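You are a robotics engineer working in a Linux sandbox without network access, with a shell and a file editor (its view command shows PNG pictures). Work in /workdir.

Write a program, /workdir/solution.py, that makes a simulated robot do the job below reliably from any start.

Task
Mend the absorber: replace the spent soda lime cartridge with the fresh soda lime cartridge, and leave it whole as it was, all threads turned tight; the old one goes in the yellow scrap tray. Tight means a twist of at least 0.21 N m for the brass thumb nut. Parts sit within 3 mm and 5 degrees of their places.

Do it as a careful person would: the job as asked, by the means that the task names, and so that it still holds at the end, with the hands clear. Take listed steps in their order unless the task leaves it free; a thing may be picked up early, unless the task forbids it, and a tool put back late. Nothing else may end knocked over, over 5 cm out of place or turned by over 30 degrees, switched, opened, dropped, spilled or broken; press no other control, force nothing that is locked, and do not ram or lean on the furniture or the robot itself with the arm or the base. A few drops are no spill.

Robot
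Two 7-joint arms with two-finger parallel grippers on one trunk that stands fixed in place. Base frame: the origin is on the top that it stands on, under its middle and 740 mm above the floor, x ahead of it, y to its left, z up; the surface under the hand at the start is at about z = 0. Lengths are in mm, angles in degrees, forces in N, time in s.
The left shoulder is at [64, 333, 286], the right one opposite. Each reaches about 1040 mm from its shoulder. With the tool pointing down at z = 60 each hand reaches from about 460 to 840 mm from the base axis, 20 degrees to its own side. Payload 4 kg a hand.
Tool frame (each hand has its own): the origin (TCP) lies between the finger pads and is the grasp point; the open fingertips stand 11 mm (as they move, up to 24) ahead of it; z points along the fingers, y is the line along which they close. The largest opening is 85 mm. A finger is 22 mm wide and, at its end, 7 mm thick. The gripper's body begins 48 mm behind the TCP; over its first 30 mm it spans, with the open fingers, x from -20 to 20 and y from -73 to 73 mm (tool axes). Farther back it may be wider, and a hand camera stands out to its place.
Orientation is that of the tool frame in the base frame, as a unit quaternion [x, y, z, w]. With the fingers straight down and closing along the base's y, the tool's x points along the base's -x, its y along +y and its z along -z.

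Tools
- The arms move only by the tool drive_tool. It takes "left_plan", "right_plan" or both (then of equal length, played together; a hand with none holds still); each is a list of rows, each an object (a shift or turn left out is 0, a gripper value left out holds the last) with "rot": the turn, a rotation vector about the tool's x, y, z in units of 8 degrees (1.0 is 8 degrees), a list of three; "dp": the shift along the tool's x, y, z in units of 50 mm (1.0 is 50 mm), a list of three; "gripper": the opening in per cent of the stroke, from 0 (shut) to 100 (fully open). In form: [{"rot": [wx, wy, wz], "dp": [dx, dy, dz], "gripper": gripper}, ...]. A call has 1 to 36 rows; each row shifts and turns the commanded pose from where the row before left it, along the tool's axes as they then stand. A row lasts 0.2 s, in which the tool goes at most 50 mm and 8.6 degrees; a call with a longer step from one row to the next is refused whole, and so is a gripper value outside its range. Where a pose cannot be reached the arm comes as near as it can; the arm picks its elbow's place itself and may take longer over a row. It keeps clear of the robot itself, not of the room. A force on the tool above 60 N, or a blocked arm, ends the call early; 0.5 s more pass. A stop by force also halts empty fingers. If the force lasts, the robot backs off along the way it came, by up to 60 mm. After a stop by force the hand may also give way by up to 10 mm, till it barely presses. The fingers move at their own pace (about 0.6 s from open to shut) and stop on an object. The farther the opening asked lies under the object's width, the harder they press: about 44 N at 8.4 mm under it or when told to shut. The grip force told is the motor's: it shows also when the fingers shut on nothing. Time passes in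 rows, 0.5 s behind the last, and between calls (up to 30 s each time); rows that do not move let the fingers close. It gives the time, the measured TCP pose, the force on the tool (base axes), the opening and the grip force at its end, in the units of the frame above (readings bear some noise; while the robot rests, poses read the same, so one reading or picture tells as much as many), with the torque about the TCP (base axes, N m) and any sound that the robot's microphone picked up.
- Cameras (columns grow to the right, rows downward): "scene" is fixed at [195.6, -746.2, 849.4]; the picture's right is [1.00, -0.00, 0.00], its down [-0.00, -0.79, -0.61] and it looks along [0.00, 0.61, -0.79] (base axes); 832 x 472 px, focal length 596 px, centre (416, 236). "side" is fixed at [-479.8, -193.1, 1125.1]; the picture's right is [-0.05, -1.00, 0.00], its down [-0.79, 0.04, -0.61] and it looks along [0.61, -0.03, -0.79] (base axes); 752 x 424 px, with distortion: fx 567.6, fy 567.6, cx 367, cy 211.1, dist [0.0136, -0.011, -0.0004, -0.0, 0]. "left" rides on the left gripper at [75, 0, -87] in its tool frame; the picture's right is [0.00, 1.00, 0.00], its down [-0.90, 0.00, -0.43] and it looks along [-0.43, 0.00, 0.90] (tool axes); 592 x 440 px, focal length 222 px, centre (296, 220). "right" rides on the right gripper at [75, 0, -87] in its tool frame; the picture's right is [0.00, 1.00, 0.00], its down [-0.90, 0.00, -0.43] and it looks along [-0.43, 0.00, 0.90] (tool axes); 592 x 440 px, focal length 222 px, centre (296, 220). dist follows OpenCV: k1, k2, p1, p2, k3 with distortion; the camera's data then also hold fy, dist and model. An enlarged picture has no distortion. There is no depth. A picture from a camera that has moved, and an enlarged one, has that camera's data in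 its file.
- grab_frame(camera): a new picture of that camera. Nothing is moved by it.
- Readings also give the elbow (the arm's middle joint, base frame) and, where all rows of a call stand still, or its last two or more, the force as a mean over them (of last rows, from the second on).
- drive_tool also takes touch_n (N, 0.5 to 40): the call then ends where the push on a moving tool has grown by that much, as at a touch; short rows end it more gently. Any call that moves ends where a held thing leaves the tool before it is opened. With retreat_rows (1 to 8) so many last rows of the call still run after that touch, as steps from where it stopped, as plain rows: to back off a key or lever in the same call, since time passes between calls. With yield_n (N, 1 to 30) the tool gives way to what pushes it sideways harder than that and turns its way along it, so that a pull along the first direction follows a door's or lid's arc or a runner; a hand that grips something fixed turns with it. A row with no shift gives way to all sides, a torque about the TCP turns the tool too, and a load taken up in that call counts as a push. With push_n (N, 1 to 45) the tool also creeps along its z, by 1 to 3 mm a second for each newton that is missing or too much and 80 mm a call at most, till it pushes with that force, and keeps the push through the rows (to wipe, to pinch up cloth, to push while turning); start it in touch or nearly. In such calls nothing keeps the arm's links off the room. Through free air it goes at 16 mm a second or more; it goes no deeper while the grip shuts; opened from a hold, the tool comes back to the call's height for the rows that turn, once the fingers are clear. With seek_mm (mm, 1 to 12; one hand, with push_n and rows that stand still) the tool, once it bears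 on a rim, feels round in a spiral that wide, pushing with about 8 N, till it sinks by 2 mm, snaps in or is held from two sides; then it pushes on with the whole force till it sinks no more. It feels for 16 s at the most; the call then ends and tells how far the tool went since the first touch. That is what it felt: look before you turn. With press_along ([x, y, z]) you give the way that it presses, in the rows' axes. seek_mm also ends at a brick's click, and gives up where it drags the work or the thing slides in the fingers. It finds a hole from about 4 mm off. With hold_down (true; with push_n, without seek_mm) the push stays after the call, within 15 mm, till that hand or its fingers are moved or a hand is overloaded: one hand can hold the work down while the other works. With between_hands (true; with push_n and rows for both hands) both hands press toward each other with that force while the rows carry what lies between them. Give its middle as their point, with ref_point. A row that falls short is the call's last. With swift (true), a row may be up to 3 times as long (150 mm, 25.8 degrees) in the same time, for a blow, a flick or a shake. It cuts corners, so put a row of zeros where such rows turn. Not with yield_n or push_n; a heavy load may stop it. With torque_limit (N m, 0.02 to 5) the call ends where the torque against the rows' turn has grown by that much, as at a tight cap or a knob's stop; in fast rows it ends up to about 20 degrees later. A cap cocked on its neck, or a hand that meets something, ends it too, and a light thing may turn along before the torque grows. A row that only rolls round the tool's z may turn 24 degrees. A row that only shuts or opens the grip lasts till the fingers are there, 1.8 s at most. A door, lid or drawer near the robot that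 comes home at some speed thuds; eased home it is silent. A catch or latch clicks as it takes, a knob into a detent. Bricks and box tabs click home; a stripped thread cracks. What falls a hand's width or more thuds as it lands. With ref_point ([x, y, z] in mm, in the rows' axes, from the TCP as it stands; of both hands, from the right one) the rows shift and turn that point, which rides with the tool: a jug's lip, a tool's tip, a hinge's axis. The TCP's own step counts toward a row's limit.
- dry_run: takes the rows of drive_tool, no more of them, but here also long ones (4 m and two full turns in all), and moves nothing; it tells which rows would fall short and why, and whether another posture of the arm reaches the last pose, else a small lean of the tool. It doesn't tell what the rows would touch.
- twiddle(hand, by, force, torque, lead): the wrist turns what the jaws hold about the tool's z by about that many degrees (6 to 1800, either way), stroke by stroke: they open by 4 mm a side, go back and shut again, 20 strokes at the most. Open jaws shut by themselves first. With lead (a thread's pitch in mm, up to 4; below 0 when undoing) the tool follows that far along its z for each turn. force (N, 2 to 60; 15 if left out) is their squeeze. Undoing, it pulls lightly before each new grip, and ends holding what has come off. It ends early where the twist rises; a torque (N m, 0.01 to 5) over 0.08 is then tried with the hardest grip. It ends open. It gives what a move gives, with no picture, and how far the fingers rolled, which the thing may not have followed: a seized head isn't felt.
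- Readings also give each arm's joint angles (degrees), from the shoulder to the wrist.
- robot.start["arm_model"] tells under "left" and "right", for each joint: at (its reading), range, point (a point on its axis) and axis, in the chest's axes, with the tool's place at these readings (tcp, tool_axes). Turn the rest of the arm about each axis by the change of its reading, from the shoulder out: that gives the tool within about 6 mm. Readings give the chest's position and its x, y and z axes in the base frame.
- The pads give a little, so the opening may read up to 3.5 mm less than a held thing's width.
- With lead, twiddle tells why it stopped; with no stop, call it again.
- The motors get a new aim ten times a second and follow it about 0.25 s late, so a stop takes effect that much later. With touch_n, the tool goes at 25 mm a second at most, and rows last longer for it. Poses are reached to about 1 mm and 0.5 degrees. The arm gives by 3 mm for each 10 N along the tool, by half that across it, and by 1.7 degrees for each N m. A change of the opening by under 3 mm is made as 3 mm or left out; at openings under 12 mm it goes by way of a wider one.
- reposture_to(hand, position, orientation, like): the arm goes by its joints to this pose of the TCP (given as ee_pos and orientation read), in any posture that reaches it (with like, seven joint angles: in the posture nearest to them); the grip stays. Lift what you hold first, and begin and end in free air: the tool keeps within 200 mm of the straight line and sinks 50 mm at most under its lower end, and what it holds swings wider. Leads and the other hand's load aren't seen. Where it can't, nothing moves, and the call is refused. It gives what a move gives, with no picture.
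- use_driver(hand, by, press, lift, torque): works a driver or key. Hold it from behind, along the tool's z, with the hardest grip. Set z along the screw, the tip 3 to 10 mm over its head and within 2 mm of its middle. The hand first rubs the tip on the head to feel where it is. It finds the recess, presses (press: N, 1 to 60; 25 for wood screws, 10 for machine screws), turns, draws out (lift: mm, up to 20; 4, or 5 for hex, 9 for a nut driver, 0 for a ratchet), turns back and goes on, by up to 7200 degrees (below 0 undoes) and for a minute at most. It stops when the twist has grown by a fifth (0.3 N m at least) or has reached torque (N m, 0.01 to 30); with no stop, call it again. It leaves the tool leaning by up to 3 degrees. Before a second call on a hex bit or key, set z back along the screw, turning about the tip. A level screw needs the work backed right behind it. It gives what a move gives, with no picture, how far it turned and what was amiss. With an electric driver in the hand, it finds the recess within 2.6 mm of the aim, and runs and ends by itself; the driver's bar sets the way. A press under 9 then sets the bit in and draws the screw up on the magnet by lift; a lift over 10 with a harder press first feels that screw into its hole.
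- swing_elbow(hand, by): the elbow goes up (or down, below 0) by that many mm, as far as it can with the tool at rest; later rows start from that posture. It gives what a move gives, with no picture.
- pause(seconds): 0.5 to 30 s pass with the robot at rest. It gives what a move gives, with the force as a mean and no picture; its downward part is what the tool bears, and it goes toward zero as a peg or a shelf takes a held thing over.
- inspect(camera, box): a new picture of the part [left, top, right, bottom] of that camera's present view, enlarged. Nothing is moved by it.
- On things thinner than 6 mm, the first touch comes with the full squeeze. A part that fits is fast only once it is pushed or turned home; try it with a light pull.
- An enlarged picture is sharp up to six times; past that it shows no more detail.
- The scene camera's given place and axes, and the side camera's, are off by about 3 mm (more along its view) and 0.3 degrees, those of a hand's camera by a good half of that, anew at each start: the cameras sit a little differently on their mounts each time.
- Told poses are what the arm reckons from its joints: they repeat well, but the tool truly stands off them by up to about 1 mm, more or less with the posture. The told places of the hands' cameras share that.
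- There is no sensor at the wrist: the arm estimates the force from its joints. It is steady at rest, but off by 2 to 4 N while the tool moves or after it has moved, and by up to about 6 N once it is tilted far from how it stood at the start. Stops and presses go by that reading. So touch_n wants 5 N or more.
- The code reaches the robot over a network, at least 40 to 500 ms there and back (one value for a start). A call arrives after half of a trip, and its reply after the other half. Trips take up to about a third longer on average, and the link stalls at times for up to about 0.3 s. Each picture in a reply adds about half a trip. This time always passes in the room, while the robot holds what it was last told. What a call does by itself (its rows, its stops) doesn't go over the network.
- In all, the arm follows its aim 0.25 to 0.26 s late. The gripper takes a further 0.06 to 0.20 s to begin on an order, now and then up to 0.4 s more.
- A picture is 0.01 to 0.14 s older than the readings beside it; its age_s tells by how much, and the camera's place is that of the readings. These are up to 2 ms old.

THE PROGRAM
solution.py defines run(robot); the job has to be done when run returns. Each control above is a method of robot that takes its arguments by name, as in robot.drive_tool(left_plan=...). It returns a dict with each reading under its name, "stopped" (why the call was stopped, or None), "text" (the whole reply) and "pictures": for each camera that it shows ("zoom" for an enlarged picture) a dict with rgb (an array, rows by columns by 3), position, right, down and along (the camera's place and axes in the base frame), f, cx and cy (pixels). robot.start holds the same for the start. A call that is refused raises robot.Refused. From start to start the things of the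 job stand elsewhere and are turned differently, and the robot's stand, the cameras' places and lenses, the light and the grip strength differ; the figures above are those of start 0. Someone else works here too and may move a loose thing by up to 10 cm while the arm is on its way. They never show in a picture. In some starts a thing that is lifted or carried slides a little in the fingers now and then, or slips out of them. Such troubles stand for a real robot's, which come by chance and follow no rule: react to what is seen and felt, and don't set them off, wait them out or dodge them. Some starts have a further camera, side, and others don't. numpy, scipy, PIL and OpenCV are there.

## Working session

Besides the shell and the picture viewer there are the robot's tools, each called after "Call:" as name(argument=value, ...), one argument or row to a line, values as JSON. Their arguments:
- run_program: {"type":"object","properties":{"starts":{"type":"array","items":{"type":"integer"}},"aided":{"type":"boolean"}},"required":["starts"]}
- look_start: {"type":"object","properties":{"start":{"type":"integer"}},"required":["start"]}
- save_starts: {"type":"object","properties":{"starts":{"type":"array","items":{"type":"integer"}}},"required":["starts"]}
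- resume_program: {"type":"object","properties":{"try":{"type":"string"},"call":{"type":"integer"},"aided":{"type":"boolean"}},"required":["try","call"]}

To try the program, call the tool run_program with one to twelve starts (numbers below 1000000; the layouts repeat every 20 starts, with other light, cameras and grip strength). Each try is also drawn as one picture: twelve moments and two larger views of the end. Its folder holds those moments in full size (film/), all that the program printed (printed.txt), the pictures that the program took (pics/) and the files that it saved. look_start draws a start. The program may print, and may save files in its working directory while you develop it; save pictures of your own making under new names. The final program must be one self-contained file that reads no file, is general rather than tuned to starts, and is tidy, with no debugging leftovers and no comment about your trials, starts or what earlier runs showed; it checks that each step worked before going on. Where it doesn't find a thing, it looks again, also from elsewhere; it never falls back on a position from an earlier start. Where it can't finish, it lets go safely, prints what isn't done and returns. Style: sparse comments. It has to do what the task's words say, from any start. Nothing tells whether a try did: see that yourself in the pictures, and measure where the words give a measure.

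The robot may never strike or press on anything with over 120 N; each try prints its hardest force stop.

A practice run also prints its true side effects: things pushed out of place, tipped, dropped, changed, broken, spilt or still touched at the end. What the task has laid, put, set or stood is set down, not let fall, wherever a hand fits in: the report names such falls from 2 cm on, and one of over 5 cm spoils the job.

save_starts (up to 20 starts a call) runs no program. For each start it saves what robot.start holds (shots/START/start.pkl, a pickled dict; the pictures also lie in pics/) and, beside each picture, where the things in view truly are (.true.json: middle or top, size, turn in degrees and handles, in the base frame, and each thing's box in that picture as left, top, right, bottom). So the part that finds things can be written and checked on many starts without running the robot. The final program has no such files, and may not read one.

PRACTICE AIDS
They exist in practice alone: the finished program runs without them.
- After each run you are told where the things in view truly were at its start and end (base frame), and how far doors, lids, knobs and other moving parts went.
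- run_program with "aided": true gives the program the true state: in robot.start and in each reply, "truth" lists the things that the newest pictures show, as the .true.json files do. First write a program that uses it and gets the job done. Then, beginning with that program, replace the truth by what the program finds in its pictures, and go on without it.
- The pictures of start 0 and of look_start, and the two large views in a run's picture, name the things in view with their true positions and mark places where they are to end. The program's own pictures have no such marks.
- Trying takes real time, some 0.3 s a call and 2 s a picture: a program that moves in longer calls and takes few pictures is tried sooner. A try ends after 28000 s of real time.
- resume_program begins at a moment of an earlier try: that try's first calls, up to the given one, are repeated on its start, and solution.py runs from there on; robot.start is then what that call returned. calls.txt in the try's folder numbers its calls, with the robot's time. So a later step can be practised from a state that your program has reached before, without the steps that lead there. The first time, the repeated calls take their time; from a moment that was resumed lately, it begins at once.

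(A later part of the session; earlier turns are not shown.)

Call:
run_program(
  starts=[1,5,9,10,11,14,16,17,18,20,27,33],
  aided=true,
)

```text
start 1: the program ran to its end; ended at 531 s after 224 calls; force stops 0; side effects: none; picture: runs/014_start1/film.png
truly, at the start (base frame, mm): fresh soda lime cartridge middle [131.0, 117.0, 34.0], turned 43.0 degrees; seal ring middle [172.0, -83.0, 96.0], turned -45.0 degrees; clamp lid middle [172.0, -83.0, 116.0], turned -45.0 degrees; brass thumb nut middle [134.0, -45.0, 121.0], turned -45.0 degrees; brass thumb nut middle [210.0, -121.0, 121.0], turned -45.0 degrees; spent soda lime cartridge middle [172.0, -83.0, 64.0], turned -45.0 degrees; yellow scrap tray top [377.0, -224.0, 4.0], turned -50.0 degrees; leaflet middle [449.0, 35.0, 133.0], turned -63.0 degrees; scrap tray middle [377.0, -224.0, 15.0], turned -50.0 degrees; leaflet middle [603.0, 349.0, 133.0], turned 135.0 degrees
truly, at the end (base frame, mm): fresh soda lime cartridge middle [155.0, 197.0, 28.0], turned 70.0 degrees; seal ring middle [207.0, -336.0, 6.0], turned -75.0 degrees; clamp lid middle [100.0, -191.0, 15.0], turned 135.0 degrees; brass thumb nut middle [225.0, -246.0, 8.0], turned -129.0 degrees; brass thumb nut middle [280.0, -299.0, 8.0], turned 63.0 degrees; spent soda lime cartridge middle [378.0, -224.0, 32.0], turned 90.0 degrees; yellow scrap tray top [377.0, -224.0, 4.0], turned -50.0 degrees; leaflet middle [449.0, 35.0, 133.0], turned -63.0 degrees; scrap tray middle [377.0, -224.0, 15.0], turned -50.0 degrees
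spent cartridge: LET GO
fresh cartridge: LET GO
Stopped: there is no room to pick the fresh cartridge up. Not done: seat the fresh cartridge; put the seal ring back; put the lid back; run the first nut down; run the second nut down; tighten the second nut; tighten the first nut; check the second nut
cpu 68

start 5: the program ran to its end; ended at 374 s after 161 calls; force stops 0; side effects: abs spent was dropped, not set down; picture: runs/014_start5/film.png
truly, at the start (base frame, mm): fresh soda lime cartridge middle [108.0, -175.0, 34.0], turned -123.0 degrees; seal ring middle [207.0, -118.0, 96.0], turned -45.0 degrees; clamp lid middle [207.0, -118.0, 116.0], turned -45.0 degrees; brass thumb nut middle [169.0, -80.0, 121.0], turned -45.0 degrees; brass thumb nut middle [245.0, -156.0, 121.0], turned -45.0 degrees; spent soda lime cartridge middle [207.0, -118.0, 64.0], turned -45.0 degrees; yellow scrap tray top [290.0, -341.0, 4.0], turned -81.0 degrees; leaflet middle [408.0, 58.0, 133.0], turned -36.0 degrees; scrap tray middle [290.0, -341.0, 15.0], turned -81.0 degrees
truly, at the end (base frame, mm): fresh soda lime cartridge middle [108.0, -175.0, 34.0], turned -123.0 degrees; seal ring middle [191.0, -335.0, 6.0], turned 30.0 degrees; clamp lid middle [405.0, -208.0, 15.0], turned -90.0 degrees; brass thumb nut middle [172.0, -244.0, 8.0], turned 97.0 degrees; brass thumb nut middle [315.0, -228.0, 8.0], turned 71.0 degrees; spent soda lime cartridge middle [315.0, -340.0, 32.0], turned -171.0 degrees; yellow scrap tray top [290.0, -341.0, 4.0], turned -81.0 degrees; scrap tray middle [290.0, -341.0, 15.0], turned -81.0 degrees; leaflet middle [408.0, 58.0, 133.0], turned -36.0 degrees
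spent cartridge: LET GO
Stopped: there is no room to pick the spent cartridge up. Not done: put the spent cartridge in the tray; seat the fresh cartridge; put the seal ring back; put the lid back; run the first nut down; run the second nut down; tighten the second nut; tighten the first nut; check the second nut
cpu 34

start 9: the program ran to its end; ended at 438 s after 169 calls; force stops 0; side effects: none; picture: runs/014_start9/film.png
truly, at the start (base frame, mm): fresh soda lime cartridge middle [259.0, 29.0, 34.0], turned 148.0 degrees; seal ring middle [243.0, -153.0, 96.0], turned -45.0 degrees; clamp lid middle [243.0, -153.0, 116.0], turned -45.0 degrees; brass thumb nut middle [204.0, -115.0, 121.0], turned -45.0 degrees; brass thumb nut middle [281.0, -192.0, 121.0], turned -45.0 degrees; spent soda lime cartridge middle [243.0, -153.0, 64.0], turned -45.0 degrees; yellow scrap tray top [414.0, -355.0, 4.0], turned -38.0 degrees; leaflet middle [447.0, 72.0, 133.0], turned -44.0 degrees; scrap tray middle [414.0, -355.0, 15.0], turned -38.0 degrees
truly, at the end (base frame, mm): fresh soda lime cartridge middle [259.0, 29.0, 34.0], turned 148.0 degrees; seal ring middle [243.0, -334.0, 6.0], turned -60.0 degrees; clamp lid middle [81.0, -153.0, 15.0], turned -44.0 degrees; brass thumb nut middle [189.0, -263.0, 8.0], turned 71.0 degrees; brass thumb nut middle [424.0, -191.0, 8.0], turned 100.0 degrees; spent soda lime cartridge middle [403.0, -360.0, 32.0], turned -129.0 degrees; yellow scrap tray top [414.0, -355.0, 4.0], turned -38.0 degrees; scrap tray middle [414.0, -355.0, 15.0], turned -38.0 degrees
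spent cartridge: LET GO
Stopped: there is no room to pick the spent cartridge up. Not done: put the spent cartridge in the tray; seat the fresh cartridge; put the seal ring back; put the lid back; run the first nut down; run the second nut down; tighten the second nut; tighten the first nut; check the second nut
cpu 37

start 10: the program ran to its end; ended at 1233 s after 407 calls; force stops 0; side effects: abs spent was dropped, not set down; picture: runs/014_start10/film.png
truly, at the start (base frame, mm): fresh soda lime cartridge middle [135.0, -67.0, 34.0], turned 11.0 degrees; seal ring middle [242.0, -224.0, 96.0], turned -45.0 degrees; clamp lid middle [242.0, -224.0, 116.0], turned -45.0 degrees; brass thumb nut middle [204.0, -186.0, 121.0], turned -45.0 degrees; brass thumb nut middle [281.0, -262.0, 121.0], turned -45.0 degrees; spent soda lime cartridge middle [242.0, -224.0, 64.0], turned -45.0 degrees; yellow scrap tray top [359.0, -470.0, 4.0], turned -45.0 degrees; leaflet middle [349.0, 5.0, 133.0], turned -44.0 degrees; scrap tray middle [359.0, -470.0, 15.0], turned -45.0 degrees
truly, at the end (base frame, mm): fresh soda lime cartridge middle [135.0, -67.0, 34.0], turned 11.0 degrees; seal ring middle [171.0, -296.0, 6.0], turned 15.0 degrees; clamp lid middle [63.0, -152.0, 15.0], turned -89.0 degrees; brass thumb nut middle [207.0, -351.0, 8.0], turned 70.0 degrees; brass thumb nut middle [136.0, -153.0, 8.0], turned 87.0 degrees; spent soda lime cartridge middle [434.0, -318.0, 28.0], turned 92.0 degrees; yellow scrap tray top [359.0, -470.0, 4.0], turned -45.0 degrees; scrap tray middle [359.0, -470.0, 15.0], turned -45.0 degrees; leaflet middle [349.0, 5.0, 133.0], turned -44.0 degrees
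spent cartridge: the arm fell short
spent cartridge: LET GO
spent cartridge: the spent cartridge is not where it was
spent cartridge: the spent cartridge is not where it was
spent cartridge: the spent cartridge is not where it was
spent cartridge: the spent cartridge is not where it was
spent cartridge: the spent cartridge is not where it was
spent cartridge: the spent cartridge is not where it was
spent cartridge: the spent cartridge is not where it was
spent cartridge: the spent cartridge is not where it was
spent cartridge: the spent cartridge is not where it was
Stopped: the spent cartridge could not be brought to its place. Not done: put the spent cartridge in the tray; seat the fresh cartridge; put the seal ring back; put the lid back; run the first nut down; run the second nut down; tighten the second nut; tighten the first nut; check the second nut
cpu 230

start 11: the program ran to its end; ended at 985 s after 454 calls; force stops 0; side effects: none; picture: runs/014_start11/film.png
truly, at the start (base frame, mm): fresh soda lime cartridge middle [184.0, 364.0, 34.0], turned 41.0 degrees; seal ring middle [271.0, 182.0, 96.0], turned -135.0 degrees; clamp lid middle [271.0, 182.0, 116.0], turned -135.0 degrees; brass thumb nut middle [309.0, 220.0, 121.0], turned -135.0 degrees; brass thumb nut middle [233.0, 144.0, 121.0], turned -135.0 degrees; spent soda lime cartridge middle [271.0, 182.0, 64.0], turned -135.0 degrees; yellow scrap tray top [141.0, -88.0, 4.0], turned -117.0 degrees; leaflet middle [513.0, 12.0, 133.0], turned -119.0 degrees; scrap tray middle [141.0, -88.0, 15.0], turned -117.0 degrees
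truly, at the end (base frame, mm): fresh soda lime cartridge middle [355.0, 310.0, 34.0], turned 31.0 degrees; seal ring middle [290.0, -34.0, 6.0], turned -149.0 degrees; clamp lid middle [91.0, 164.0, 15.0], turned -135.0 degrees; brass thumb nut middle [235.0, 290.0, 8.0], turned 39.0 degrees; brass thumb nut middle [196.0, 9.0, 8.0], turned -22.0 degrees; spent soda lime cartridge middle [144.0, -87.0, 38.0], turned 158.0 degrees; yellow scrap tray top [141.0, -88.0, 4.0], turned -117.0 degrees; leaflet middle [513.0, 12.0, 133.0], turned -119.0 degrees
spent cartridge: LET GO
fresh cartridge: LET GO
fresh cartridge: the fresh cartridge is not where it was put
fresh cartridge: the fresh cartridge is not where it was
fresh cartridge: the fresh cartridge is not where it was
fresh cartridge: the fresh cartridge is not where it was
fresh cartridge: the fresh cartridge is not where it was
fresh cartridge: the fresh cartridge is not where it was
fresh cartridge: the fresh cartridge is not where it was
fresh cartridge: the fresh cartridge is not where it was
Stopped: the fresh cartridge could not be brought to its place. Not done: seat the fresh cartridge; put the seal ring back; put the lid back; run the first nut down; run the second nut down; tighten the second nut; tighten the first nut; check the second nut
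cpu 207

start 14: the program ran to its end; ended at 506 s after 225 calls; force stops 0; side effects: none; picture: runs/014_start14/film.png
truly, at the start (base frame, mm): fresh soda lime cartridge middle [117.0, 122.0, 34.0], turned -176.0 degrees; seal ring middle [172.0, -83.0, 96.0], turned -45.0 degrees; clamp lid middle [172.0, -83.0, 116.0], turned -45.0 degrees; brass thumb nut middle [134.0, -45.0, 121.0], turned -45.0 degrees; brass thumb nut middle [210.0, -121.0, 121.0], turned -45.0 degrees; spent soda lime cartridge middle [172.0, -83.0, 64.0], turned -45.0 degrees; yellow scrap tray top [316.0, -299.0, 4.0], turned -35.0 degrees; leaflet middle [414.0, 55.0, 133.0], turned -44.0 degrees; leaflet middle [603.0, 349.0, 133.0], turned 135.0 degrees; scrap tray middle [316.0, -299.0, 15.0], turned -35.0 degrees
truly, at the end (base frame, mm): fresh soda lime cartridge middle [90.0, -36.0, 58.0], turned 135.0 degrees; seal ring middle [424.0, -209.0, 6.0], turned -30.0 degrees; clamp lid middle [99.0, -191.0, 15.0], turned 136.0 degrees; brass thumb nut middle [333.0, -175.0, 8.0], turned -89.0 degrees; brass thumb nut middle [204.0, -265.0, 8.0], turned 153.0 degrees; spent soda lime cartridge middle [318.0, -305.0, 32.0], turned -60.0 degrees; yellow scrap tray top [317.0, -301.0, 4.0], turned -35.0 degrees; leaflet middle [414.0, 55.0, 133.0], turned -44.0 degrees
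spent cartridge: LET GO
fresh cartridge: LET GO
Stopped: there is no room to pick the fresh cartridge up. Not done: seat the fresh cartridge; put the seal ring back; put the lid back; run the first nut down; run the second nut down; tighten the second nut; tighten the first nut; check the second nut
cpu 67

start 16: the program ran to its end; ended at 1007 s after 414 calls; force stops 0; side effects: none; picture: runs/014_start16/film.png
truly, at the start (base frame, mm): fresh soda lime cartridge middle [104.0, 115.0, 34.0], turned 160.0 degrees; seal ring middle [172.0, -83.0, 96.0], turned -45.0 degrees; clamp lid middle [172.0, -83.0, 116.0], turned -45.0 degrees; brass thumb nut middle [134.0, -45.0, 121.0], turned -45.0 degrees; brass thumb nut middle [210.0, -121.0, 121.0], turned -45.0 degrees; spent soda lime cartridge middle [172.0, -83.0, 64.0], turned -45.0 degrees; yellow scrap tray top [335.0, -230.0, 4.0], turned -32.0 degrees; leaflet middle [463.0, 95.0, 133.0], turned -49.0 degrees; scrap tray middle [335.0, -230.0, 15.0], turned -32.0 degrees
truly, at the end (base frame, mm): fresh soda lime cartridge middle [104.0, 115.0, 34.0], turned 160.0 degrees; seal ring middle [299.0, 43.0, 6.0], turned 15.0 degrees; clamp lid middle [99.0, -191.0, 15.0], turned 136.0 degrees; brass thumb nut middle [369.0, -121.0, 8.0], turned 74.0 degrees; brass thumb nut middle [226.0, -300.0, 8.0], turned 64.0 degrees; spent soda lime cartridge middle [183.0, -249.0, 28.0], turned -169.0 degrees; yellow scrap tray top [337.0, -231.0, 4.0], turned -32.0 degrees; scrap tray middle [337.0, -231.0, 15.0], turned -32.0 degrees
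spent cartridge: LET GO
spent cartridge: the spent cartridge is not where it was
spent cartridge: the spent cartridge is not where it was
spent cartridge: the spent cartridge is not where it was
spent cartridge: the spent cartridge is not where it was
spent cartridge: the spent cartridge is not where it was
spent cartridge: the spent cartridge is not where it was
spent cartridge: the spent cartridge is not where it was
spent cartridge: the spent cartridge is not where it was
spent cartridge: the spent cartridge is not where it was
spent cartridge: the spent cartridge is not where it was
spent cartridge: the spent cartridge is not where it was
solution.py:1620: RuntimeWarning: invalid value encountered in arccos
  if name == 'rested': _L(f'   R {r[0]:.2f} {r[1] + a[1].model.height / 2 * r[2][:, 2]} lean{np.degrees(np.arccos(min(r[2][2, 2], 1))):.0f}@{heading(r[2][:, 2]):.0f}')
Stopped: the spent cartridge could not be brought to its place. Not done: put the spent cartridge in the tray; seat the fresh cartridge; put the seal ring back; put the lid back; run the first nut down; run the second nut down; tighten the second nut; tighten the first nut; check the second nut
cpu 187

start 17: the program ran to its end; ended at 1197 s after 555 calls; force stops 0; side effects: none; picture: runs/014_start17/film.png
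truly, at the start (base frame, mm): fresh soda lime cartridge middle [210.0, -45.0, 34.0], turned 140.0 degrees; seal ring middle [263.0, -180.0, 96.0], turned -90.0 degrees; clamp lid middle [263.0, -180.0, 116.0], turned -90.0 degrees; brass thumb nut middle [263.0, -126.0, 121.0], turned -90.0 degrees; brass thumb nut middle [263.0, -234.0, 121.0], turned -90.0 degrees; spent soda lime cartridge middle [263.0, -180.0, 64.0], turned -90.0 degrees; yellow scrap tray top [269.0, -432.0, 4.0], turned -113.0 degrees; leaflet middle [557.0, -248.0, 133.0], turned -106.0 degrees; scrap tray middle [269.0, -432.0, 15.0], turned -113.0 degrees
truly, at the end (base frame, mm): fresh soda lime cartridge middle [453.0, 194.0, 34.0], turned -175.0 degrees; seal ring middle [354.0, 71.0, 6.0], turned -60.0 degrees; clamp lid middle [137.0, -163.0, 15.0], turned -89.0 degrees; brass thumb nut middle [301.0, 1.0, 8.0], turned 18.0 degrees; brass thumb nut middle [372.0, -20.0, 8.0], turned -101.0 degrees; spent soda lime cartridge middle [271.0, -431.0, 32.0], turned -15.0 degrees; yellow scrap tray top [269.0, -432.0, 4.0], turned -113.0 degrees
spent cartridge: the arm fell short
spent cartridge: the spent cartridge does not go down
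spent cartridge: nothing bears the part
spent cartridge: nothing bears the part
spent cartridge: nothing bears the part
spent cartridge: the spent cartridge is not where it was put
spent cartridge: the tray has moved
fresh cartridge: LET GO
fresh cartridge: the fresh cartridge is not where it was
fresh cartridge: the fresh cartridge is not where it was
fresh cartridge: the fresh cartridge is not where it was
fresh cartridge: the fresh cartridge is not where it was
fresh cartridge: the fresh cartridge is not where it was
fresh cartridge: the fresh cartridge is not where it was
solution.py:1620: RuntimeWarning: invalid value encountered in arccos
  if name == 'rested': _L(f'   R {r[0]:.2f} {r[1] + a[1].model.height / 2 * r[2][:, 2]} lean{np.degrees(np.arccos(min(r[2][2, 2], 1))):.0f}@{heading(r[2][:, 2]):.0f}')
solution.py:1597: RuntimeWarning: invalid value encountered in arccos
  _L(f"   S{_S['k']} {thing.name} v{len(views)} score {r[0]:.2f} {r[1]} yaw{heading(r[2][:, 0]):.1f} lean{np.degrees(np.arccos(min(r[2][2, 2], 1))):.1f} cpu{_tm.process_time() - t0:.1f} {tr}")
fresh cartridge: the fresh cartridge is not where it was
fresh cartridge: the fresh cartridge is not where it was
fresh cartridge: the fresh cartridge is not where it was
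fresh cartridge: the fresh cartridge is not where it was
Stopped: the fresh cartridge could not be brought to its place. Not done: seat the fresh cartridge; put the seal ring back; put the lid back; run the first nut down; run the second nut down; tighten the second nut; tighten the first nut; check the second nut
cpu 231

start 18: the program ran to its end; ended at 1455 s after 493 calls; force stops 0; side effects: none; picture: runs/014_start18/film.png
truly, at the start (base frame, mm): fresh soda lime cartridge middle [145.0, 38.0, 34.0], turned -43.0 degrees; seal ring middle [243.0, -153.0, 96.0], turned -45.0 degrees; clamp lid middle [243.0, -153.0, 116.0], turned -45.0 degrees; brass thumb nut middle [204.0, -115.0, 121.0], turned -45.0 degrees; brass thumb nut middle [281.0, -192.0, 121.0], turned -45.0 degrees; spent soda lime cartridge middle [243.0, -153.0, 64.0], turned -45.0 degrees; yellow scrap tray top [415.0, -369.0, 4.0], turned -45.0 degrees; leaflet middle [436.0, 85.0, 133.0], turned -61.0 degrees; scrap tray middle [415.0, -369.0, 15.0], turned -45.0 degrees
truly, at the end (base frame, mm): fresh soda lime cartridge middle [175.0, 69.0, 28.0], turned -7.0 degrees; seal ring middle [459.0, -227.0, 6.0], turned -60.0 degrees; clamp lid middle [81.0, -155.0, 15.0], turned -45.0 degrees; brass thumb nut middle [188.0, -264.0, 8.0], turned -94.0 degrees; brass thumb nut middle [243.0, -318.0, 8.0], turned 61.0 degrees; spent soda lime cartridge middle [431.0, -383.0, 38.0], turned -49.0 degrees; yellow scrap tray top [415.0, -369.0, 4.0], turned -45.0 degrees; leaflet middle [436.0, 85.0, 133.0], turned -61.0 degrees
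spent cartridge: LET GO
fresh cartridge: LET GO
solution.py:1620: RuntimeWarning: invalid value encountered in arccos
  if name == 'rested': _L(f'   R {r[0]:.2f} {r[1] + a[1].model.height / 2 * r[2][:, 2]} lean{np.degrees(np.arccos(min(r[2][2, 2], 1))):.0f}@{heading(r[2][:, 2]):.0f}')
fresh cartridge: the fresh cartridge is not where it was
fresh cartridge: the fresh cartridge is not where it was
fresh cartridge: the fresh cartridge is not where it was
fresh cartridge: the fresh cartridge is not where it was
fresh cartridge: the fresh cartridge is not where it was
fresh cartridge: the fresh cartridge is not where it was
fresh cartridge: the fresh cartridge is not where it was
fresh cartridge: the fresh cartridge is not where it was
fresh cartridge: the fresh cartridge is not where it was
fresh cartridge: the fresh cartridge is not where it was
fresh cartridge: the fresh cartridge is not where it was
Stopped: the fresh cartridge could not be brought to its place. Not done: seat the fresh cartridge; put the seal ring back; put the lid back; run the first nut down; run the second nut down; tighten the second nut; tighten the first nut; check the second nut
cpu 202

start 20: the program ran to its end; ended at 963 s after 374 calls; force stops 0; side effects: none; picture: runs/014_start20/film.png
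truly, at the start (base frame, mm): fresh soda lime cartridge middle [159.0, 26.0, 34.0], turned -154.0 degrees; seal ring middle [207.0, -189.0, 96.0], turned -45.0 degrees; clamp lid middle [207.0, -189.0, 116.0], turned -45.0 degrees; brass thumb nut middle [169.0, -151.0, 121.0], turned -45.0 degrees; brass thumb nut middle [245.0, -227.0, 121.0], turned -45.0 degrees; spent soda lime cartridge middle [207.0, -189.0, 64.0], turned -45.0 degrees; yellow scrap tray top [413.0, -337.0, 4.0], turned -57.0 degrees; leaflet middle [429.0, 8.0, 133.0], turned -48.0 degrees; scrap tray middle [413.0, -337.0, 15.0], turned -57.0 degrees; leaflet middle [639.0, 243.0, 133.0], turned 135.0 degrees
truly, at the end (base frame, mm): fresh soda lime cartridge middle [159.0, 26.0, 34.0], turned -154.0 degrees; seal ring middle [267.0, -319.0, 6.0], turned -44.0 degrees; clamp lid middle [189.0, -334.0, 15.0], turned -45.0 degrees; brass thumb nut middle [82.0, -118.0, 8.0], turned -43.0 degrees; brass thumb nut middle [406.0, -190.0, 8.0], turned 125.0 degrees; spent soda lime cartridge middle [460.0, -226.0, 28.0], turned -90.0 degrees; yellow scrap tray top [413.0, -337.0, 4.0], turned -57.0 degrees; scrap tray middle [413.0, -337.0, 15.0], turned -57.0 degrees; leaflet middle [429.0, 8.0, 133.0], turned -48.0 degrees
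spent cartridge: LET GO
solution.py:1620: RuntimeWarning: invalid value encountered in arccos
  if name == 'rested': _L(f'   R {r[0]:.2f} {r[1] + a[1].model.height / 2 * r[2][:, 2]} lean{np.degrees(np.arccos(min(r[2][2, 2], 1))):.0f}@{heading(r[2][:, 2]):.0f}')
spent cartridge: the spent cartridge is not where it was
spent cartridge: the spent cartridge is not where it was
spent cartridge: the spent cartridge is not where it was
spent cartridge: the spent cartridge is not where it was
spent cartridge: the spent cartridge is not where it was
spent cartridge: the spent cartridge is not where it was
spent cartridge: the spent cartridge is not where it was
spent cartridge: the spent cartridge is not where it was
spent cartridge: the spent cartridge is not where it was
spent cartridge: the spent cartridge is not where it was
Stopped: the spent cartridge could not be brought to its place. Not done: put the spent cartridge in the tray; seat the fresh cartridge; put the seal ring back; put the lid back; run the first nut down; run the second nut down; tighten the second nut; tighten the first nut; check the second nut
cpu 214

start 27: the program ran to its end; ended at 557 s after 246 calls; force stops 0; side effects: none; picture: runs/014_start27/film.png
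truly, at the start (base frame, mm): fresh soda lime cartridge middle [235.0, -33.0, 34.0], turned 120.0 degrees; seal ring middle [263.0, -180.0, 96.0], turned -90.0 degrees; clamp lid middle [263.0, -180.0, 116.0], turned -90.0 degrees; brass thumb nut middle [263.0, -126.0, 121.0], turned -90.0 degrees; brass thumb nut middle [263.0, -234.0, 121.0], turned -90.0 degrees; spent soda lime cartridge middle [263.0, -180.0, 64.0], turned -90.0 degrees; yellow scrap tray top [210.0, -429.0, 4.0], turned -70.0 degrees; leaflet middle [531.0, -51.0, 133.0], turned -90.0 degrees; leaflet middle [873.0, -180.0, 133.0], turned 90.0 degrees; scrap tray middle [210.0, -429.0, 15.0], turned -70.0 degrees
truly, at the end (base frame, mm): fresh soda lime cartridge middle [290.0, 106.0, 28.0], turned -124.0 degrees; seal ring middle [354.0, 90.0, 6.0], turned -105.0 degrees; clamp lid middle [135.0, -163.0, 15.0], turned -89.0 degrees; brass thumb nut middle [301.0, 37.0, 8.0], turned -57.0 degrees; brass thumb nut middle [354.0, -19.0, 8.0], turned -145.0 degrees; spent soda lime cartridge middle [210.0, -429.0, 38.0], turned -78.0 degrees; yellow scrap tray top [210.0, -429.0, 4.0], turned -70.0 degrees; leaflet middle [531.0, -51.0, 133.0], turned -90.0 degrees; scrap tray middle [210.0, -429.0, 15.0], turned -70.0 degrees
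spent cartridge: LET GO
fresh cartridge: LET GO
Stopped: there is no room to handle the fresh cartridge. Not done: seat the fresh cartridge; put the seal ring back; put the lid back; run the first nut down; run the second nut down; tighten the second nut; tighten the first nut; check the second nut
cpu 68

start 33: the program ran to its end; ended at 816 s after 346 calls; force stops 0; side effects: post box leaflet tipped; post box leaflet was pushed out of place; picture: runs/014_start33/film.png
truly, at the start (base frame, mm): fresh soda lime cartridge middle [60.0, -84.0, 34.0], turned -48.0 degrees; seal ring middle [172.0, -224.0, 96.0], turned -45.0 degrees; clamp lid middle [172.0, -224.0, 116.0], turned -45.0 degrees; brass thumb nut middle [134.0, -186.0, 121.0], turned -45.0 degrees; brass thumb nut middle [210.0, -262.0, 121.0], turned -45.0 degrees; spent soda lime cartridge middle [172.0, -224.0, 64.0], turned -45.0 degrees; yellow scrap tray top [266.0, -442.0, 4.0], turned -12.0 degrees; leaflet middle [312.0, 30.0, 133.0], turned -39.0 degrees; scrap tray middle [266.0, -442.0, 15.0], turned -12.0 degrees; leaflet middle [603.0, 207.0, 133.0], turned 135.0 degrees
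truly, at the end (base frame, mm): fresh soda lime cartridge middle [60.0, -84.0, 34.0], turned -48.0 degrees; seal ring middle [457.0, -243.0, 6.0], turned -30.0 degrees; clamp lid middle [353.0, -296.0, 15.0], turned -45.0 degrees; brass thumb nut middle [136.0, -44.0, 8.0], turned -51.0 degrees; brass thumb nut middle [352.0, -225.0, 8.0], turned 139.0 degrees; spent soda lime cartridge middle [539.0, -172.0, 28.0], turned -165.0 degrees; yellow scrap tray top [266.0, -442.0, 4.0], turned -12.0 degrees; leaflet middle [312.0, 30.0, 133.0], turned -39.0 degrees
truly, parts that move: white specimen mailer right back ear turns from 90 (shut) to 0 (open) degrees: 0 at the start, 0 to 0 on the way, 0 at the end; white specimen mailer right inner wall turns from 90 (shut) to 0 (open) degrees: -0 at the start, -0 to -0 on the way, -0 at the end; white specimen mailer right wall top turns from 90 (shut) to 0 (open) degrees: 0 at the start, 0 to 0 on the way, 0 at the end; white specimen mailer right outer wall turns from 90 (shut) to 0 (open) degrees: 0 at the start, 0 to 0 on the way, 0 at the end
spent cartridge: LET GO
spent cartridge: there is no clear way
spent cartridge: there is no clear way
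spent cartridge: there is no clear way
spent cartridge: there is no clear way
spent cartridge: there is no clear way
spent cartridge: there is no clear way
spent cartridge: there is no clear way
spent cartridge: there is no clear way
spent cartridge: there is no clear way
Stopped: the spent cartridge could not be brought to its place. Not done: put the spent cartridge in the tray; seat the fresh cartridge; put the seal ring back; put the lid back; run the first nut down; run the second nut down; tighten the second nut; tighten the first nut; check the second nut
cpu 233
```

```bash
cd /workdir && cat > lgo.sh <<'EOF'
#!/bin/bash
# lgo.sh RUN NTH LINES : log after the nth LET GO
awk -v k=$2 '/PRINT.*LET GO/{c++} c>=k' runs/$1/log.txt | grep -v "inspect\|TEXT t:\|^   R \|swing" | sed 's/  */ /g; s/ cpu[0-9.]*//; s/\[ /[/g; s/ drive//; s/ g\[\]//; s/stopped in row \([0-9]*\) (.* hand): /R\1 /; s/the force on the tool changed.*/touch/; s/ q3 -\?[0-9]*//; s/ lean0.0//; s/ yaw0.0//; s/ F\[[^]]*\] Mz[-0-9.]*//; s/ cartridge//g; '"s/'//g" | head -${3:-40} | cut -c1-${4:-140}
EOF
chmod +x lgo.sh; ./lgo.sh 014_start16 1 32; echo; ./lgo.sh 014_start18 2 32
```

```text
PRINT spent: LET GO
> recover spent
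#155 t403 l n1 g[76] -> [254.2 -159.9 117.7 -17.9 -34.0] w76.3 
#156 t404 l n1 {touch_n: 30} -> [254.2 -159.9 117.7 -17.9 -34.0] w76.3 
 S23 spent v1 score 0.00 [225.2 -157.3 74.4] yaw59.3 lean33.9 true [183.0, -249.0] z-10.0 yaw-169.0 tilt90
> hunt spent
#158 t406 l n5 g[85] -> [226.5 -151.7 200.0 -11.0 0.0] w85.2 
 S24 spent v1 score 0.42 [195.5 -239.6 0.0] true [183.0, -249.0] z-10.0 yaw-169.0 tilt90
 S25 spent v1 score 0.68 [176.0 -216.4 28.1] yaw15.0 lean90.0 true [183.0, -249.0] z-10.0 yaw-169.0 tilt90
> study spent
#161 t413 l n7 g[85] -> [184.7 -248.9 157.4 42.1 0.4] w85.2 
#164 t418 l n9 g[85] -> [185.8 -249.4 157.8 -23.5 0.1] w85.2 
#165 t419 l n2 g[85] -> [184.8 -249.3 158.1 -37.8 0.0] w85.2 
#167 t422 l n9 g[85] -> [192.6 -191.4 154.8 -103.5 0.0] w85.2 
#168 t425 l n10 g[85] -> [188.5 -226.3 157.3 -176.1 0.0] w85.2 
#170 t428 l n3 g[85] -> [185.2 -249.3 157.7 -198.2 -0.0] w85.2 
 S26 spent v3 score 0.40 [183.4 -256.9 -6.8] yaw-2.4 lean4.3 true [183.0, -249.0] z-10.0 yaw-169.0 tilt90
 STUDY spent True [182.9 -249.8 28.0] lean91 true ([183.0, -249.0, 28.0], 90)
> take spent [183.2 -251.5 36.2 -79.1 -12.0]
#172 t444 l n9 g[76] -> [209.1 -212.2 166.5 -130.1 -1.7] w76.3 
#173 t446 l n7 g[76] -> [183.4 -251.6 97.7 -79.4 -12.1] w76.3 
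 S35 spent v1 score 0.63 [176.5 -216.4 28.7] yaw11.4 lean91.3 true [183.0, -249.0] z-10.0 yaw-169.0 tilt90
#175 t448 l n1 -> [182.6 -251.2 90.6 -79.1 -12.0] w76.3 
#176 t451 l n11 {touch_n: 9} -> [182.7 -251.4 35.9 -79.1 -12.1] w76.3 
 S36 spent v1 score 0.14 [180.3 -236.5 28.7] yaw11.4 lean91.3 true [183.0, -249.0] z-10.0 yaw-169.0 tilt90
! take: the spent is not where it was
PRINT spent: the spent is not where it was
> recover spent
#178 t453 l n1 g[76] -> [182.7 -251.6 36.5 -79.1 -12.0] w76.3 
#179 t456 l n12 {touch_n: 30} -> [182.8 -251.2 93.6 -79.1 -11.9] w76.3 
 S37 spent v1 score 0.62 [176.5 -216.5 28.7] yaw11.4 lean91.3 true [183.0, -249.0] z-10.0 yaw-169.0 tilt90
> study spent

PRINT fresh: LET GO
> recover fresh
#204 t563 l n1 g[76] -> [178.1 -27.8 131.3 34.1 -0.2] w76.3 
#205 t564 l n1 {touch_n: 30} -> [178.1 -27.8 131.3 34.1 -0.2] w76.3 
 S42 fresh v1 score 0.04 [189.8 -26.3 79.6] yaw49.2 lean11.7 true [175.0, 69.0] z-6.0 yaw-7.0 tilt90
> hunt fresh
#207 t566 l n2 g[85] -> [186.3 -21.9 200.2 29.5 0.1] w85.1 
 S43 fresh v1 score 0.34 [239.4 -121.4 30.0] true [175.0, 69.0] z-6.0 yaw-7.0 tilt90
 S44 fresh v1 score 0.53 [168.9 35.0 28.1] yaw-15.0 lean90.0 true [175.0, 69.0] z-6.0 yaw-7.0 tilt90
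> study fresh
#209 t574 l n4 g[85] -> [177.3 69.0 158.2 54.3 -0.2] w85.1 
#211 t577 l n9 g[85] -> [177.3 67.6 157.8 -13.3 -0.0] w85.1 
#212 t580 l n7 g[85] -> [177.6 67.7 157.7 -65.5 -0.2] w85.1 
#214 t583 l n9 g[85] -> [178.0 67.1 157.9 -133.2 -0.2] w85.1 
#215 t585 l n7 g[85] -> [178.0 67.3 157.6 -186.0 -0.0] w85.1 
 S45 fresh v3 score 0.33 [173.6 77.5 -22.7] yaw1.1 lean3.5 true [175.0, 69.0] z-6.0 yaw-7.0 tilt90
 STUDY fresh True [175.0 67.9 27.9] lean90 true ([175.0, 69.0, 28.0], 90)
> take fresh [175.6 72.6 34.9 82.7 -34.0]
#217 t605 l n32 -> [58.9 628.3 400.6 -39.8 -0.0] w85.1 
#218 t610 r n20 g[76] -> [416.5 -379.2 266.3 -68.5 -16.6] w76.0 
#219 t615 r n22 g[76] -> [176.3 72.4 99.0 82.4 -34.2] w76.0 
 S54 fresh v1 score 0.80 [170.4 36.5 28.2] yaw-7.4 lean90.4 true [175.0, 69.0] z-6.0 yaw-7.0 tilt90
#221 t617 r n1 -> [174.8 75.5 90.3 82.9 -34.1] w76.0 
#222 t620 r n12 {touch_n: 9} -> [175.3 75.6 35.2 82.9 -34.1] w76.0 
#223 t622 r n1 -> [175.3 75.6 35.2 82.9 -34.1] w76.0 
#224 t623 r n1 -> [175.6 74.5 35.4 82.4 -34.1] w76.0 
 S55 fresh v1 score 0.18 [173.5 30.7 28.2] yaw-7.4 lean90.4 true [175.0, 69.0] z-6.0 yaw-7.0 tilt90
! take: the fresh is not where it was
PRINT fresh: the fresh is not where it was
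> recover fresh
#226 t625 r n1 g[76] -> [175.6 74.6 35.3 82.4 -34.1] w76.0 
#227 t628 r n12 {touch_n: 30} -> [175.5 74.2 92.2 82.4 -34.1] w76.0 
```

```bash
cd /workdir && ls && wc -l src/* && cat src/a_head.py src/b_model.py
```

```text
build.sh
ed.py
fake.py
fall.sh
fp.py
lg.sh
lgo.sh
log.txt
mont.py
old
ortho.py
ov.py
pics
pk.py
rec.py
reg.py
reg2.py
runs
shots
solution.py
src
src_011
src_013
st.py
start0
sv.py
t1.py
t2.py
t_ik.py
t_plan.py
tip.py
tip2.py
tri.py
ts.py
ts2.py
v
vt.py
xbase.py
   66 src/a_head.py
  175 src/b_model.py
  197 src/c_vision.py
  366 src/d_arm.py
  763 src/e_job.py
   69 src/z_debug.py
   19 src/z_inject.py
 1655 total
"""Replace the absorber's soda lime cartridge. Lengths in mm, angles in degrees, base frame."""
from itertools import product

import cv2
import numpy as np
from scipy.sparse.csgraph import dijkstra
from scipy.spatial.transform import Rotation

UP = np.array([0.0, 0.0, 1.0])
FULL_OPENING, HALF_PAD = 85.0, 11.0

# On the absorber: where the foot of each part sits, where a loose nut rests, and the studs.
DECK_Z, RING_Z, LID_Z, NUT_Z, THREAD_Z, STUD_Z = 30.0, 90.0, 102.0, 114.0, 120.0, 134.0
STUD_OFFSET, PITCH = 54.0, 1.0
TRAY_FLOOR_Z = 4.0
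TABLE_EDGE = 330.0  # from the absorber, which is screwed down, on the side away from its valves


class Setback(Exception):
    """A step went wrong and may be tried again."""


class Trouble(Exception):
    """The job cannot go on."""


def wrap(angle, period=360.0):
    return (angle + period / 2) % period - period / 2


def heading(v):
    v = np.asarray(v, float)
    return np.degrees(np.arctan2(v[..., 1], v[..., 0]))


def flat(angle):
    a = np.radians(angle)
    return np.stack([np.cos(a), np.sin(a), np.zeros_like(a)], -1)


def length(v):
    return np.sqrt(np.einsum('...i,...i', v, v))


def unit(v):
    return v / np.maximum(length(v), 1e-9)[..., None]


def turn(vector):
    return Rotation.from_rotvec(vector, degrees=True).as_matrix()


def at_height(point, z):
    return np.array([point[0], point[1], z], float)


def apart(a, b):
    """The level distance between points."""
    return length(np.asarray(a)[..., :2] - np.asarray(b)[..., :2])


def disc(centre, radius, step):
    """Level grid points round a centre."""
    ticks = step * np.arange(-(radius // step), radius // step + 1)
    grid = np.stack(np.meshgrid(ticks, ticks, [0.0]), -1).reshape(-1, 3)
    return centre + grid[length(grid) <= radius]


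# ---------------------------------------------------------------- the things of the job

class Model:
    """A rigid shape of upright drums and blocks, with samples of its sharp edges.

    A drum or bore is (x, y, radius, bottom, top), a block (x, y, half length, half width, bottom,
    top). An edge sample is its place and the normals of its two faces.
    """

    def __init__(self, drums=(), blocks=(), bores=(), spacing=2.0):
        self.drums, self.blocks, self.bores = drums, blocks, bores
        edges = []
        for sense, rounds in ((1, drums), (-1, bores)):
            for x, y, radius, bottom, top in rounds:
                out = flat(np.linspace(0, 360, int(2 * np.pi * max(radius, 8) / spacing), endpoint=False))
                for z, sign in ((top, 1), (bottom, -1)):
                    edges.append(np.stack(np.broadcast_arrays((x, y, z) + radius * out, sense * out, sign * UP), 1))
        for x, y, long, wide, bottom, top in blocks:
            for angle, out, half in ((0, long, wide), (90, wide, long), (180, long, wide), (270, wide, long)):
                along = np.linspace(-half, half, int(2 * half / spacing) + 3)[1:-1, None] * flat(angle + 90)
                for z, sign in ((top, 1), (bottom, -1)):
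                    points = (x, y, z) + out * flat(angle) + along
                    edges.append(np.stack(np.broadcast_arrays(points, flat(angle), sign * UP), 1))
        edges = np.concatenate(edges)
        self.edges = edges[self.distance(edges[:, 0] + 0.5 * edges[:, 1]) > 0.2]
        self.radius, self.height = length(edges[:, 0, :2]).max(), edges[:, 0, 2].max()
        above = self.edges[:, :1] + np.arange(1, 100, 3)[:, None] * UP
        tops = self.edges[(self.edges[:, 2, 2] > 0) & (self.distance(above).min(1) > -0.2)]
        self.tops = tops[::len(tops) // 50 + 1]

    def distance(self, points):
        """From the solid; below zero inside it."""
        beyond = [np.stack([apart(points, (x, y)) - radius, np.abs(points[..., 2] - (top + bottom) / 2) - (top - bottom) / 2], -1)
                  for x, y, radius, bottom, top in self.drums]
        beyond += [np.abs(points - (x, y, (top + bottom) / 2)) - (long, wide, (top - bottom) / 2)
                   for x, y, long, wide, bottom, top in self.blocks]
        gaps = [length(np.maximum(q, 0)) + np.minimum(q.max(-1), 0) for q in beyond]
        holes = [radius - apart(points, (x, y)) for x, y, radius, _, _ in self.bores]
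        return np.max([np.min(gaps, 0)] + holes, 0)

    def outline(self, eye):
        """Places and directions of the edges that show from an eye in the model's frame."""
        points, walls, ends = self.edges[:, 0], self.edges[:, 1], self.edges[:, 2]
        sight = unit(eye - points)
        facing = np.maximum((sight * walls).sum(1), (sight * ends).sum(1)) > 0.05
        points, ways = [points[facing]], [np.cross(UP, walls[facing])]
        for x, y, radius, bottom, top in self.drums:
            away = apart(eye, (x, y))
            heights = np.arange(bottom + 2, top - 1, 3.0)[:, None] * UP
            for sign in (-1, 1) if away > 1.3 * radius else ():
                angle = heading(eye[:2] - (x, y)) + sign * np.degrees(np.arccos(radius / away))
                points.append((x, y, 0) + radius * flat(angle) + heights)
                ways.append(UP + 0 * heights)
        points, ways = np.concatenate(points), np.concatenate(ways)
        toward = points[:, None] + unit(eye - points)[:, None] * np.r_[1.5:12:1.5, 12:160:4][:, None]
        shown = self.distance(toward).min(1) > -0.2
        return points[shown], ways[shown]

    def top_view(self, axes):
        """A few places and directions of the edges that show from above when it is turned so."""
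        if axes[2, 2] > 0.8:
            return self.tops[:, 0], np.cross(UP, self.tops[:, 1])
        points, ways = self.outline(1000 * axes[2])
        return points[::len(points) // 50 + 1], ways[::len(points) // 50 + 1]


class Thing:
    """A model with its colour and the place where it was last seen or put.

    tint is its colour less the table's, as seen on a circle patch = (radius, height); period is
    the turn after which it looks the same, 0 for a round thing.
    """

    def __init__(self, name, model, tint=None, patch=(0, 0), period=0):
        self.name, self.model, self.tint, self.patch, self.period = name, model, tint, patch, period
        self.foot, self.axes = None, np.eye(3)

    @property
    def yaw(self):
        return heading(self.axes[:, 0])

    @property
    def lean(self):
        return np.degrees(np.arccos(np.clip(self.axes[2, 2], -1, 1)))

    @property
    def fallen(self):
        return self.lean > 3

    @property
    def rims(self):
        return self.foot + self.model.edges[:, 0] @ self.axes.T

    @property
    def top(self):
        return self.rims[:, 2].max()

    @property
    def middle(self):
        return self.foot + self.model.height / 2 * self.axes[:, 2]

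    @property
    def base(self):
        """The point under its middle that is level with its lowest."""
        return at_height(self.middle, self.rims[:, 2].min())

    def adopt(self, found, least):
        """Takes the best (score, foot, axes) for its place, if that scores more than the least."""
        score, foot, axes = max(found, key=lambda result: result[0])
        if score > least:
            self.foot, self.axes = foot, axes
        return score > least

    def turns(self, step=5, lean=0):
        ways = range(0, 360, 90 if self.period else 15) if lean % 180 else [0]
        return [turn(lean * flat(way)) @ turn(yaw * UP) for way in ways for yaw in range(0, max(self.period, 1), step)]

    def tinted_points(self, axes):
        """From its foot, the points that show its colour when it is turned so."""
        radius, height = self.patch
        if axes[2, 2] < 0.7:
            height = min(height, self.model.height / 2)
        return (radius * flat(np.arange(0, 360, 30)) + height * UP) @ axes.T

    def distance(self, points):
        return self.model.distance((points - self.foot) @ self.axes)


class Part(Thing):
    """A thing to be handled.

    hold is the TCP's height over its foot and girth its diameter there; the fingers open by play more
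    than its width between them and are asked for pinch less. push is the force that seats it.
    """

    def __init__(self, name, model, tint, patch, hold, girth, pinch, play, push, most_lean=180, period=0):
        super().__init__(name, model, tint, patch, period)
        self.hold, self.girth, self.pinch, self.play = hold, girth, pinch, play
        self.push, self.most_lean, self.width = push, most_lean, girth

    @property
    def squeeze(self):
        return self.width - self.pinch

    @property
    def spread(self):
        return min(self.width + self.play, FULL_OPENING)


SIDES = (-1, 1)
BRASS, BLUE, PURPLE, YELLOW, GREY = (0.2, 1.05), (-0.6, -0.9), (0.28, -0.62), (0.11, 1.0), (-0.06, -0.19)

NUT = Model([(0, 0, 13.35, 4.8, 15), (0, 0, 8, 0, 4.8)], bores=[(0, 0, 3.25, 0, 15)], spacing=0.8)
LID = Model([(0, 0, 29, 0, 12), (0, 0, 11.5, 12, 28.5)], [(0, 0, 67, 13, 0, 12)],
            [(side * STUD_OFFSET, 0, 4.1, 0, 12) for side in SIDES])
RING = Model([(0, 0, 28.1, 0, 12)], bores=[(0, 0, 21.3, 0, 12)])
FRESH = Model([(0, 0, 28.1, 0, 60), (0, 0, 19, 60, 68)])
SPENT = Model([(0, 0, 28.1, 0, 9), (0, 0, 28.1, 9, 53), (0, 0, 28.1, 53, 60), (0, 0, 17, 60, 68)])
TRAY = Model(blocks=[(0, 0, 70, 55, 0, 30)], spacing=4.0)
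SHEET = Model(blocks=[(0, 0, 210, 153, -1, 0)], spacing=12.0)
SHEET_STAND = Model(blocks=[(0, 0, 214, 157, -140, 4)], spacing=50.0)
SHEET_SLOPE, SHEET_MIDDLE_Z = 60.0, 132.5

# The absorber's x runs along the clamp and its y toward the valves.
CLAMP = [(0, 0, 29, LID_Z, NUT_Z)] + [(side * STUD_OFFSET, 0, 13.35, NUT_Z + 4.8, NUT_Z + 15) for side in SIDES]
BAR, DECK = (0, 0, 67, 13, LID_Z, NUT_Z), (0, 29.5, 94, 78.5, 0, DECK_Z)
ABSORBER_TOP = Model(CLAMP, [BAR])
ABSORBER = Model(CLAMP + [(-60, 82, 20.5, DECK_Z, 40), (0, 82, 18, DECK_Z, 47), (60, 82, 20.5, DECK_Z, 40)],
                 [BAR, DECK], spacing=4.0)
ABSORBER_BODY = Model([(side * STUD_OFFSET, 0, 3, 0, STUD_Z) for side in SIDES] + [(0, 0, 35, 0, 38)]
                      + [(x, 82, 21, 0, 60) for x in (-60, 0, 60)],
                      [DECK, (0, 29.5, 117, 12, 0, 8)] + [(side * 60, 115, 10, 18, 0, 28) for side in SIDES], spacing=50.0)
TRUNK = Model([(0, 0, 52, 0, 80)], [(-20, 0, 92, 32, 64, 120)], spacing=50.0)
```

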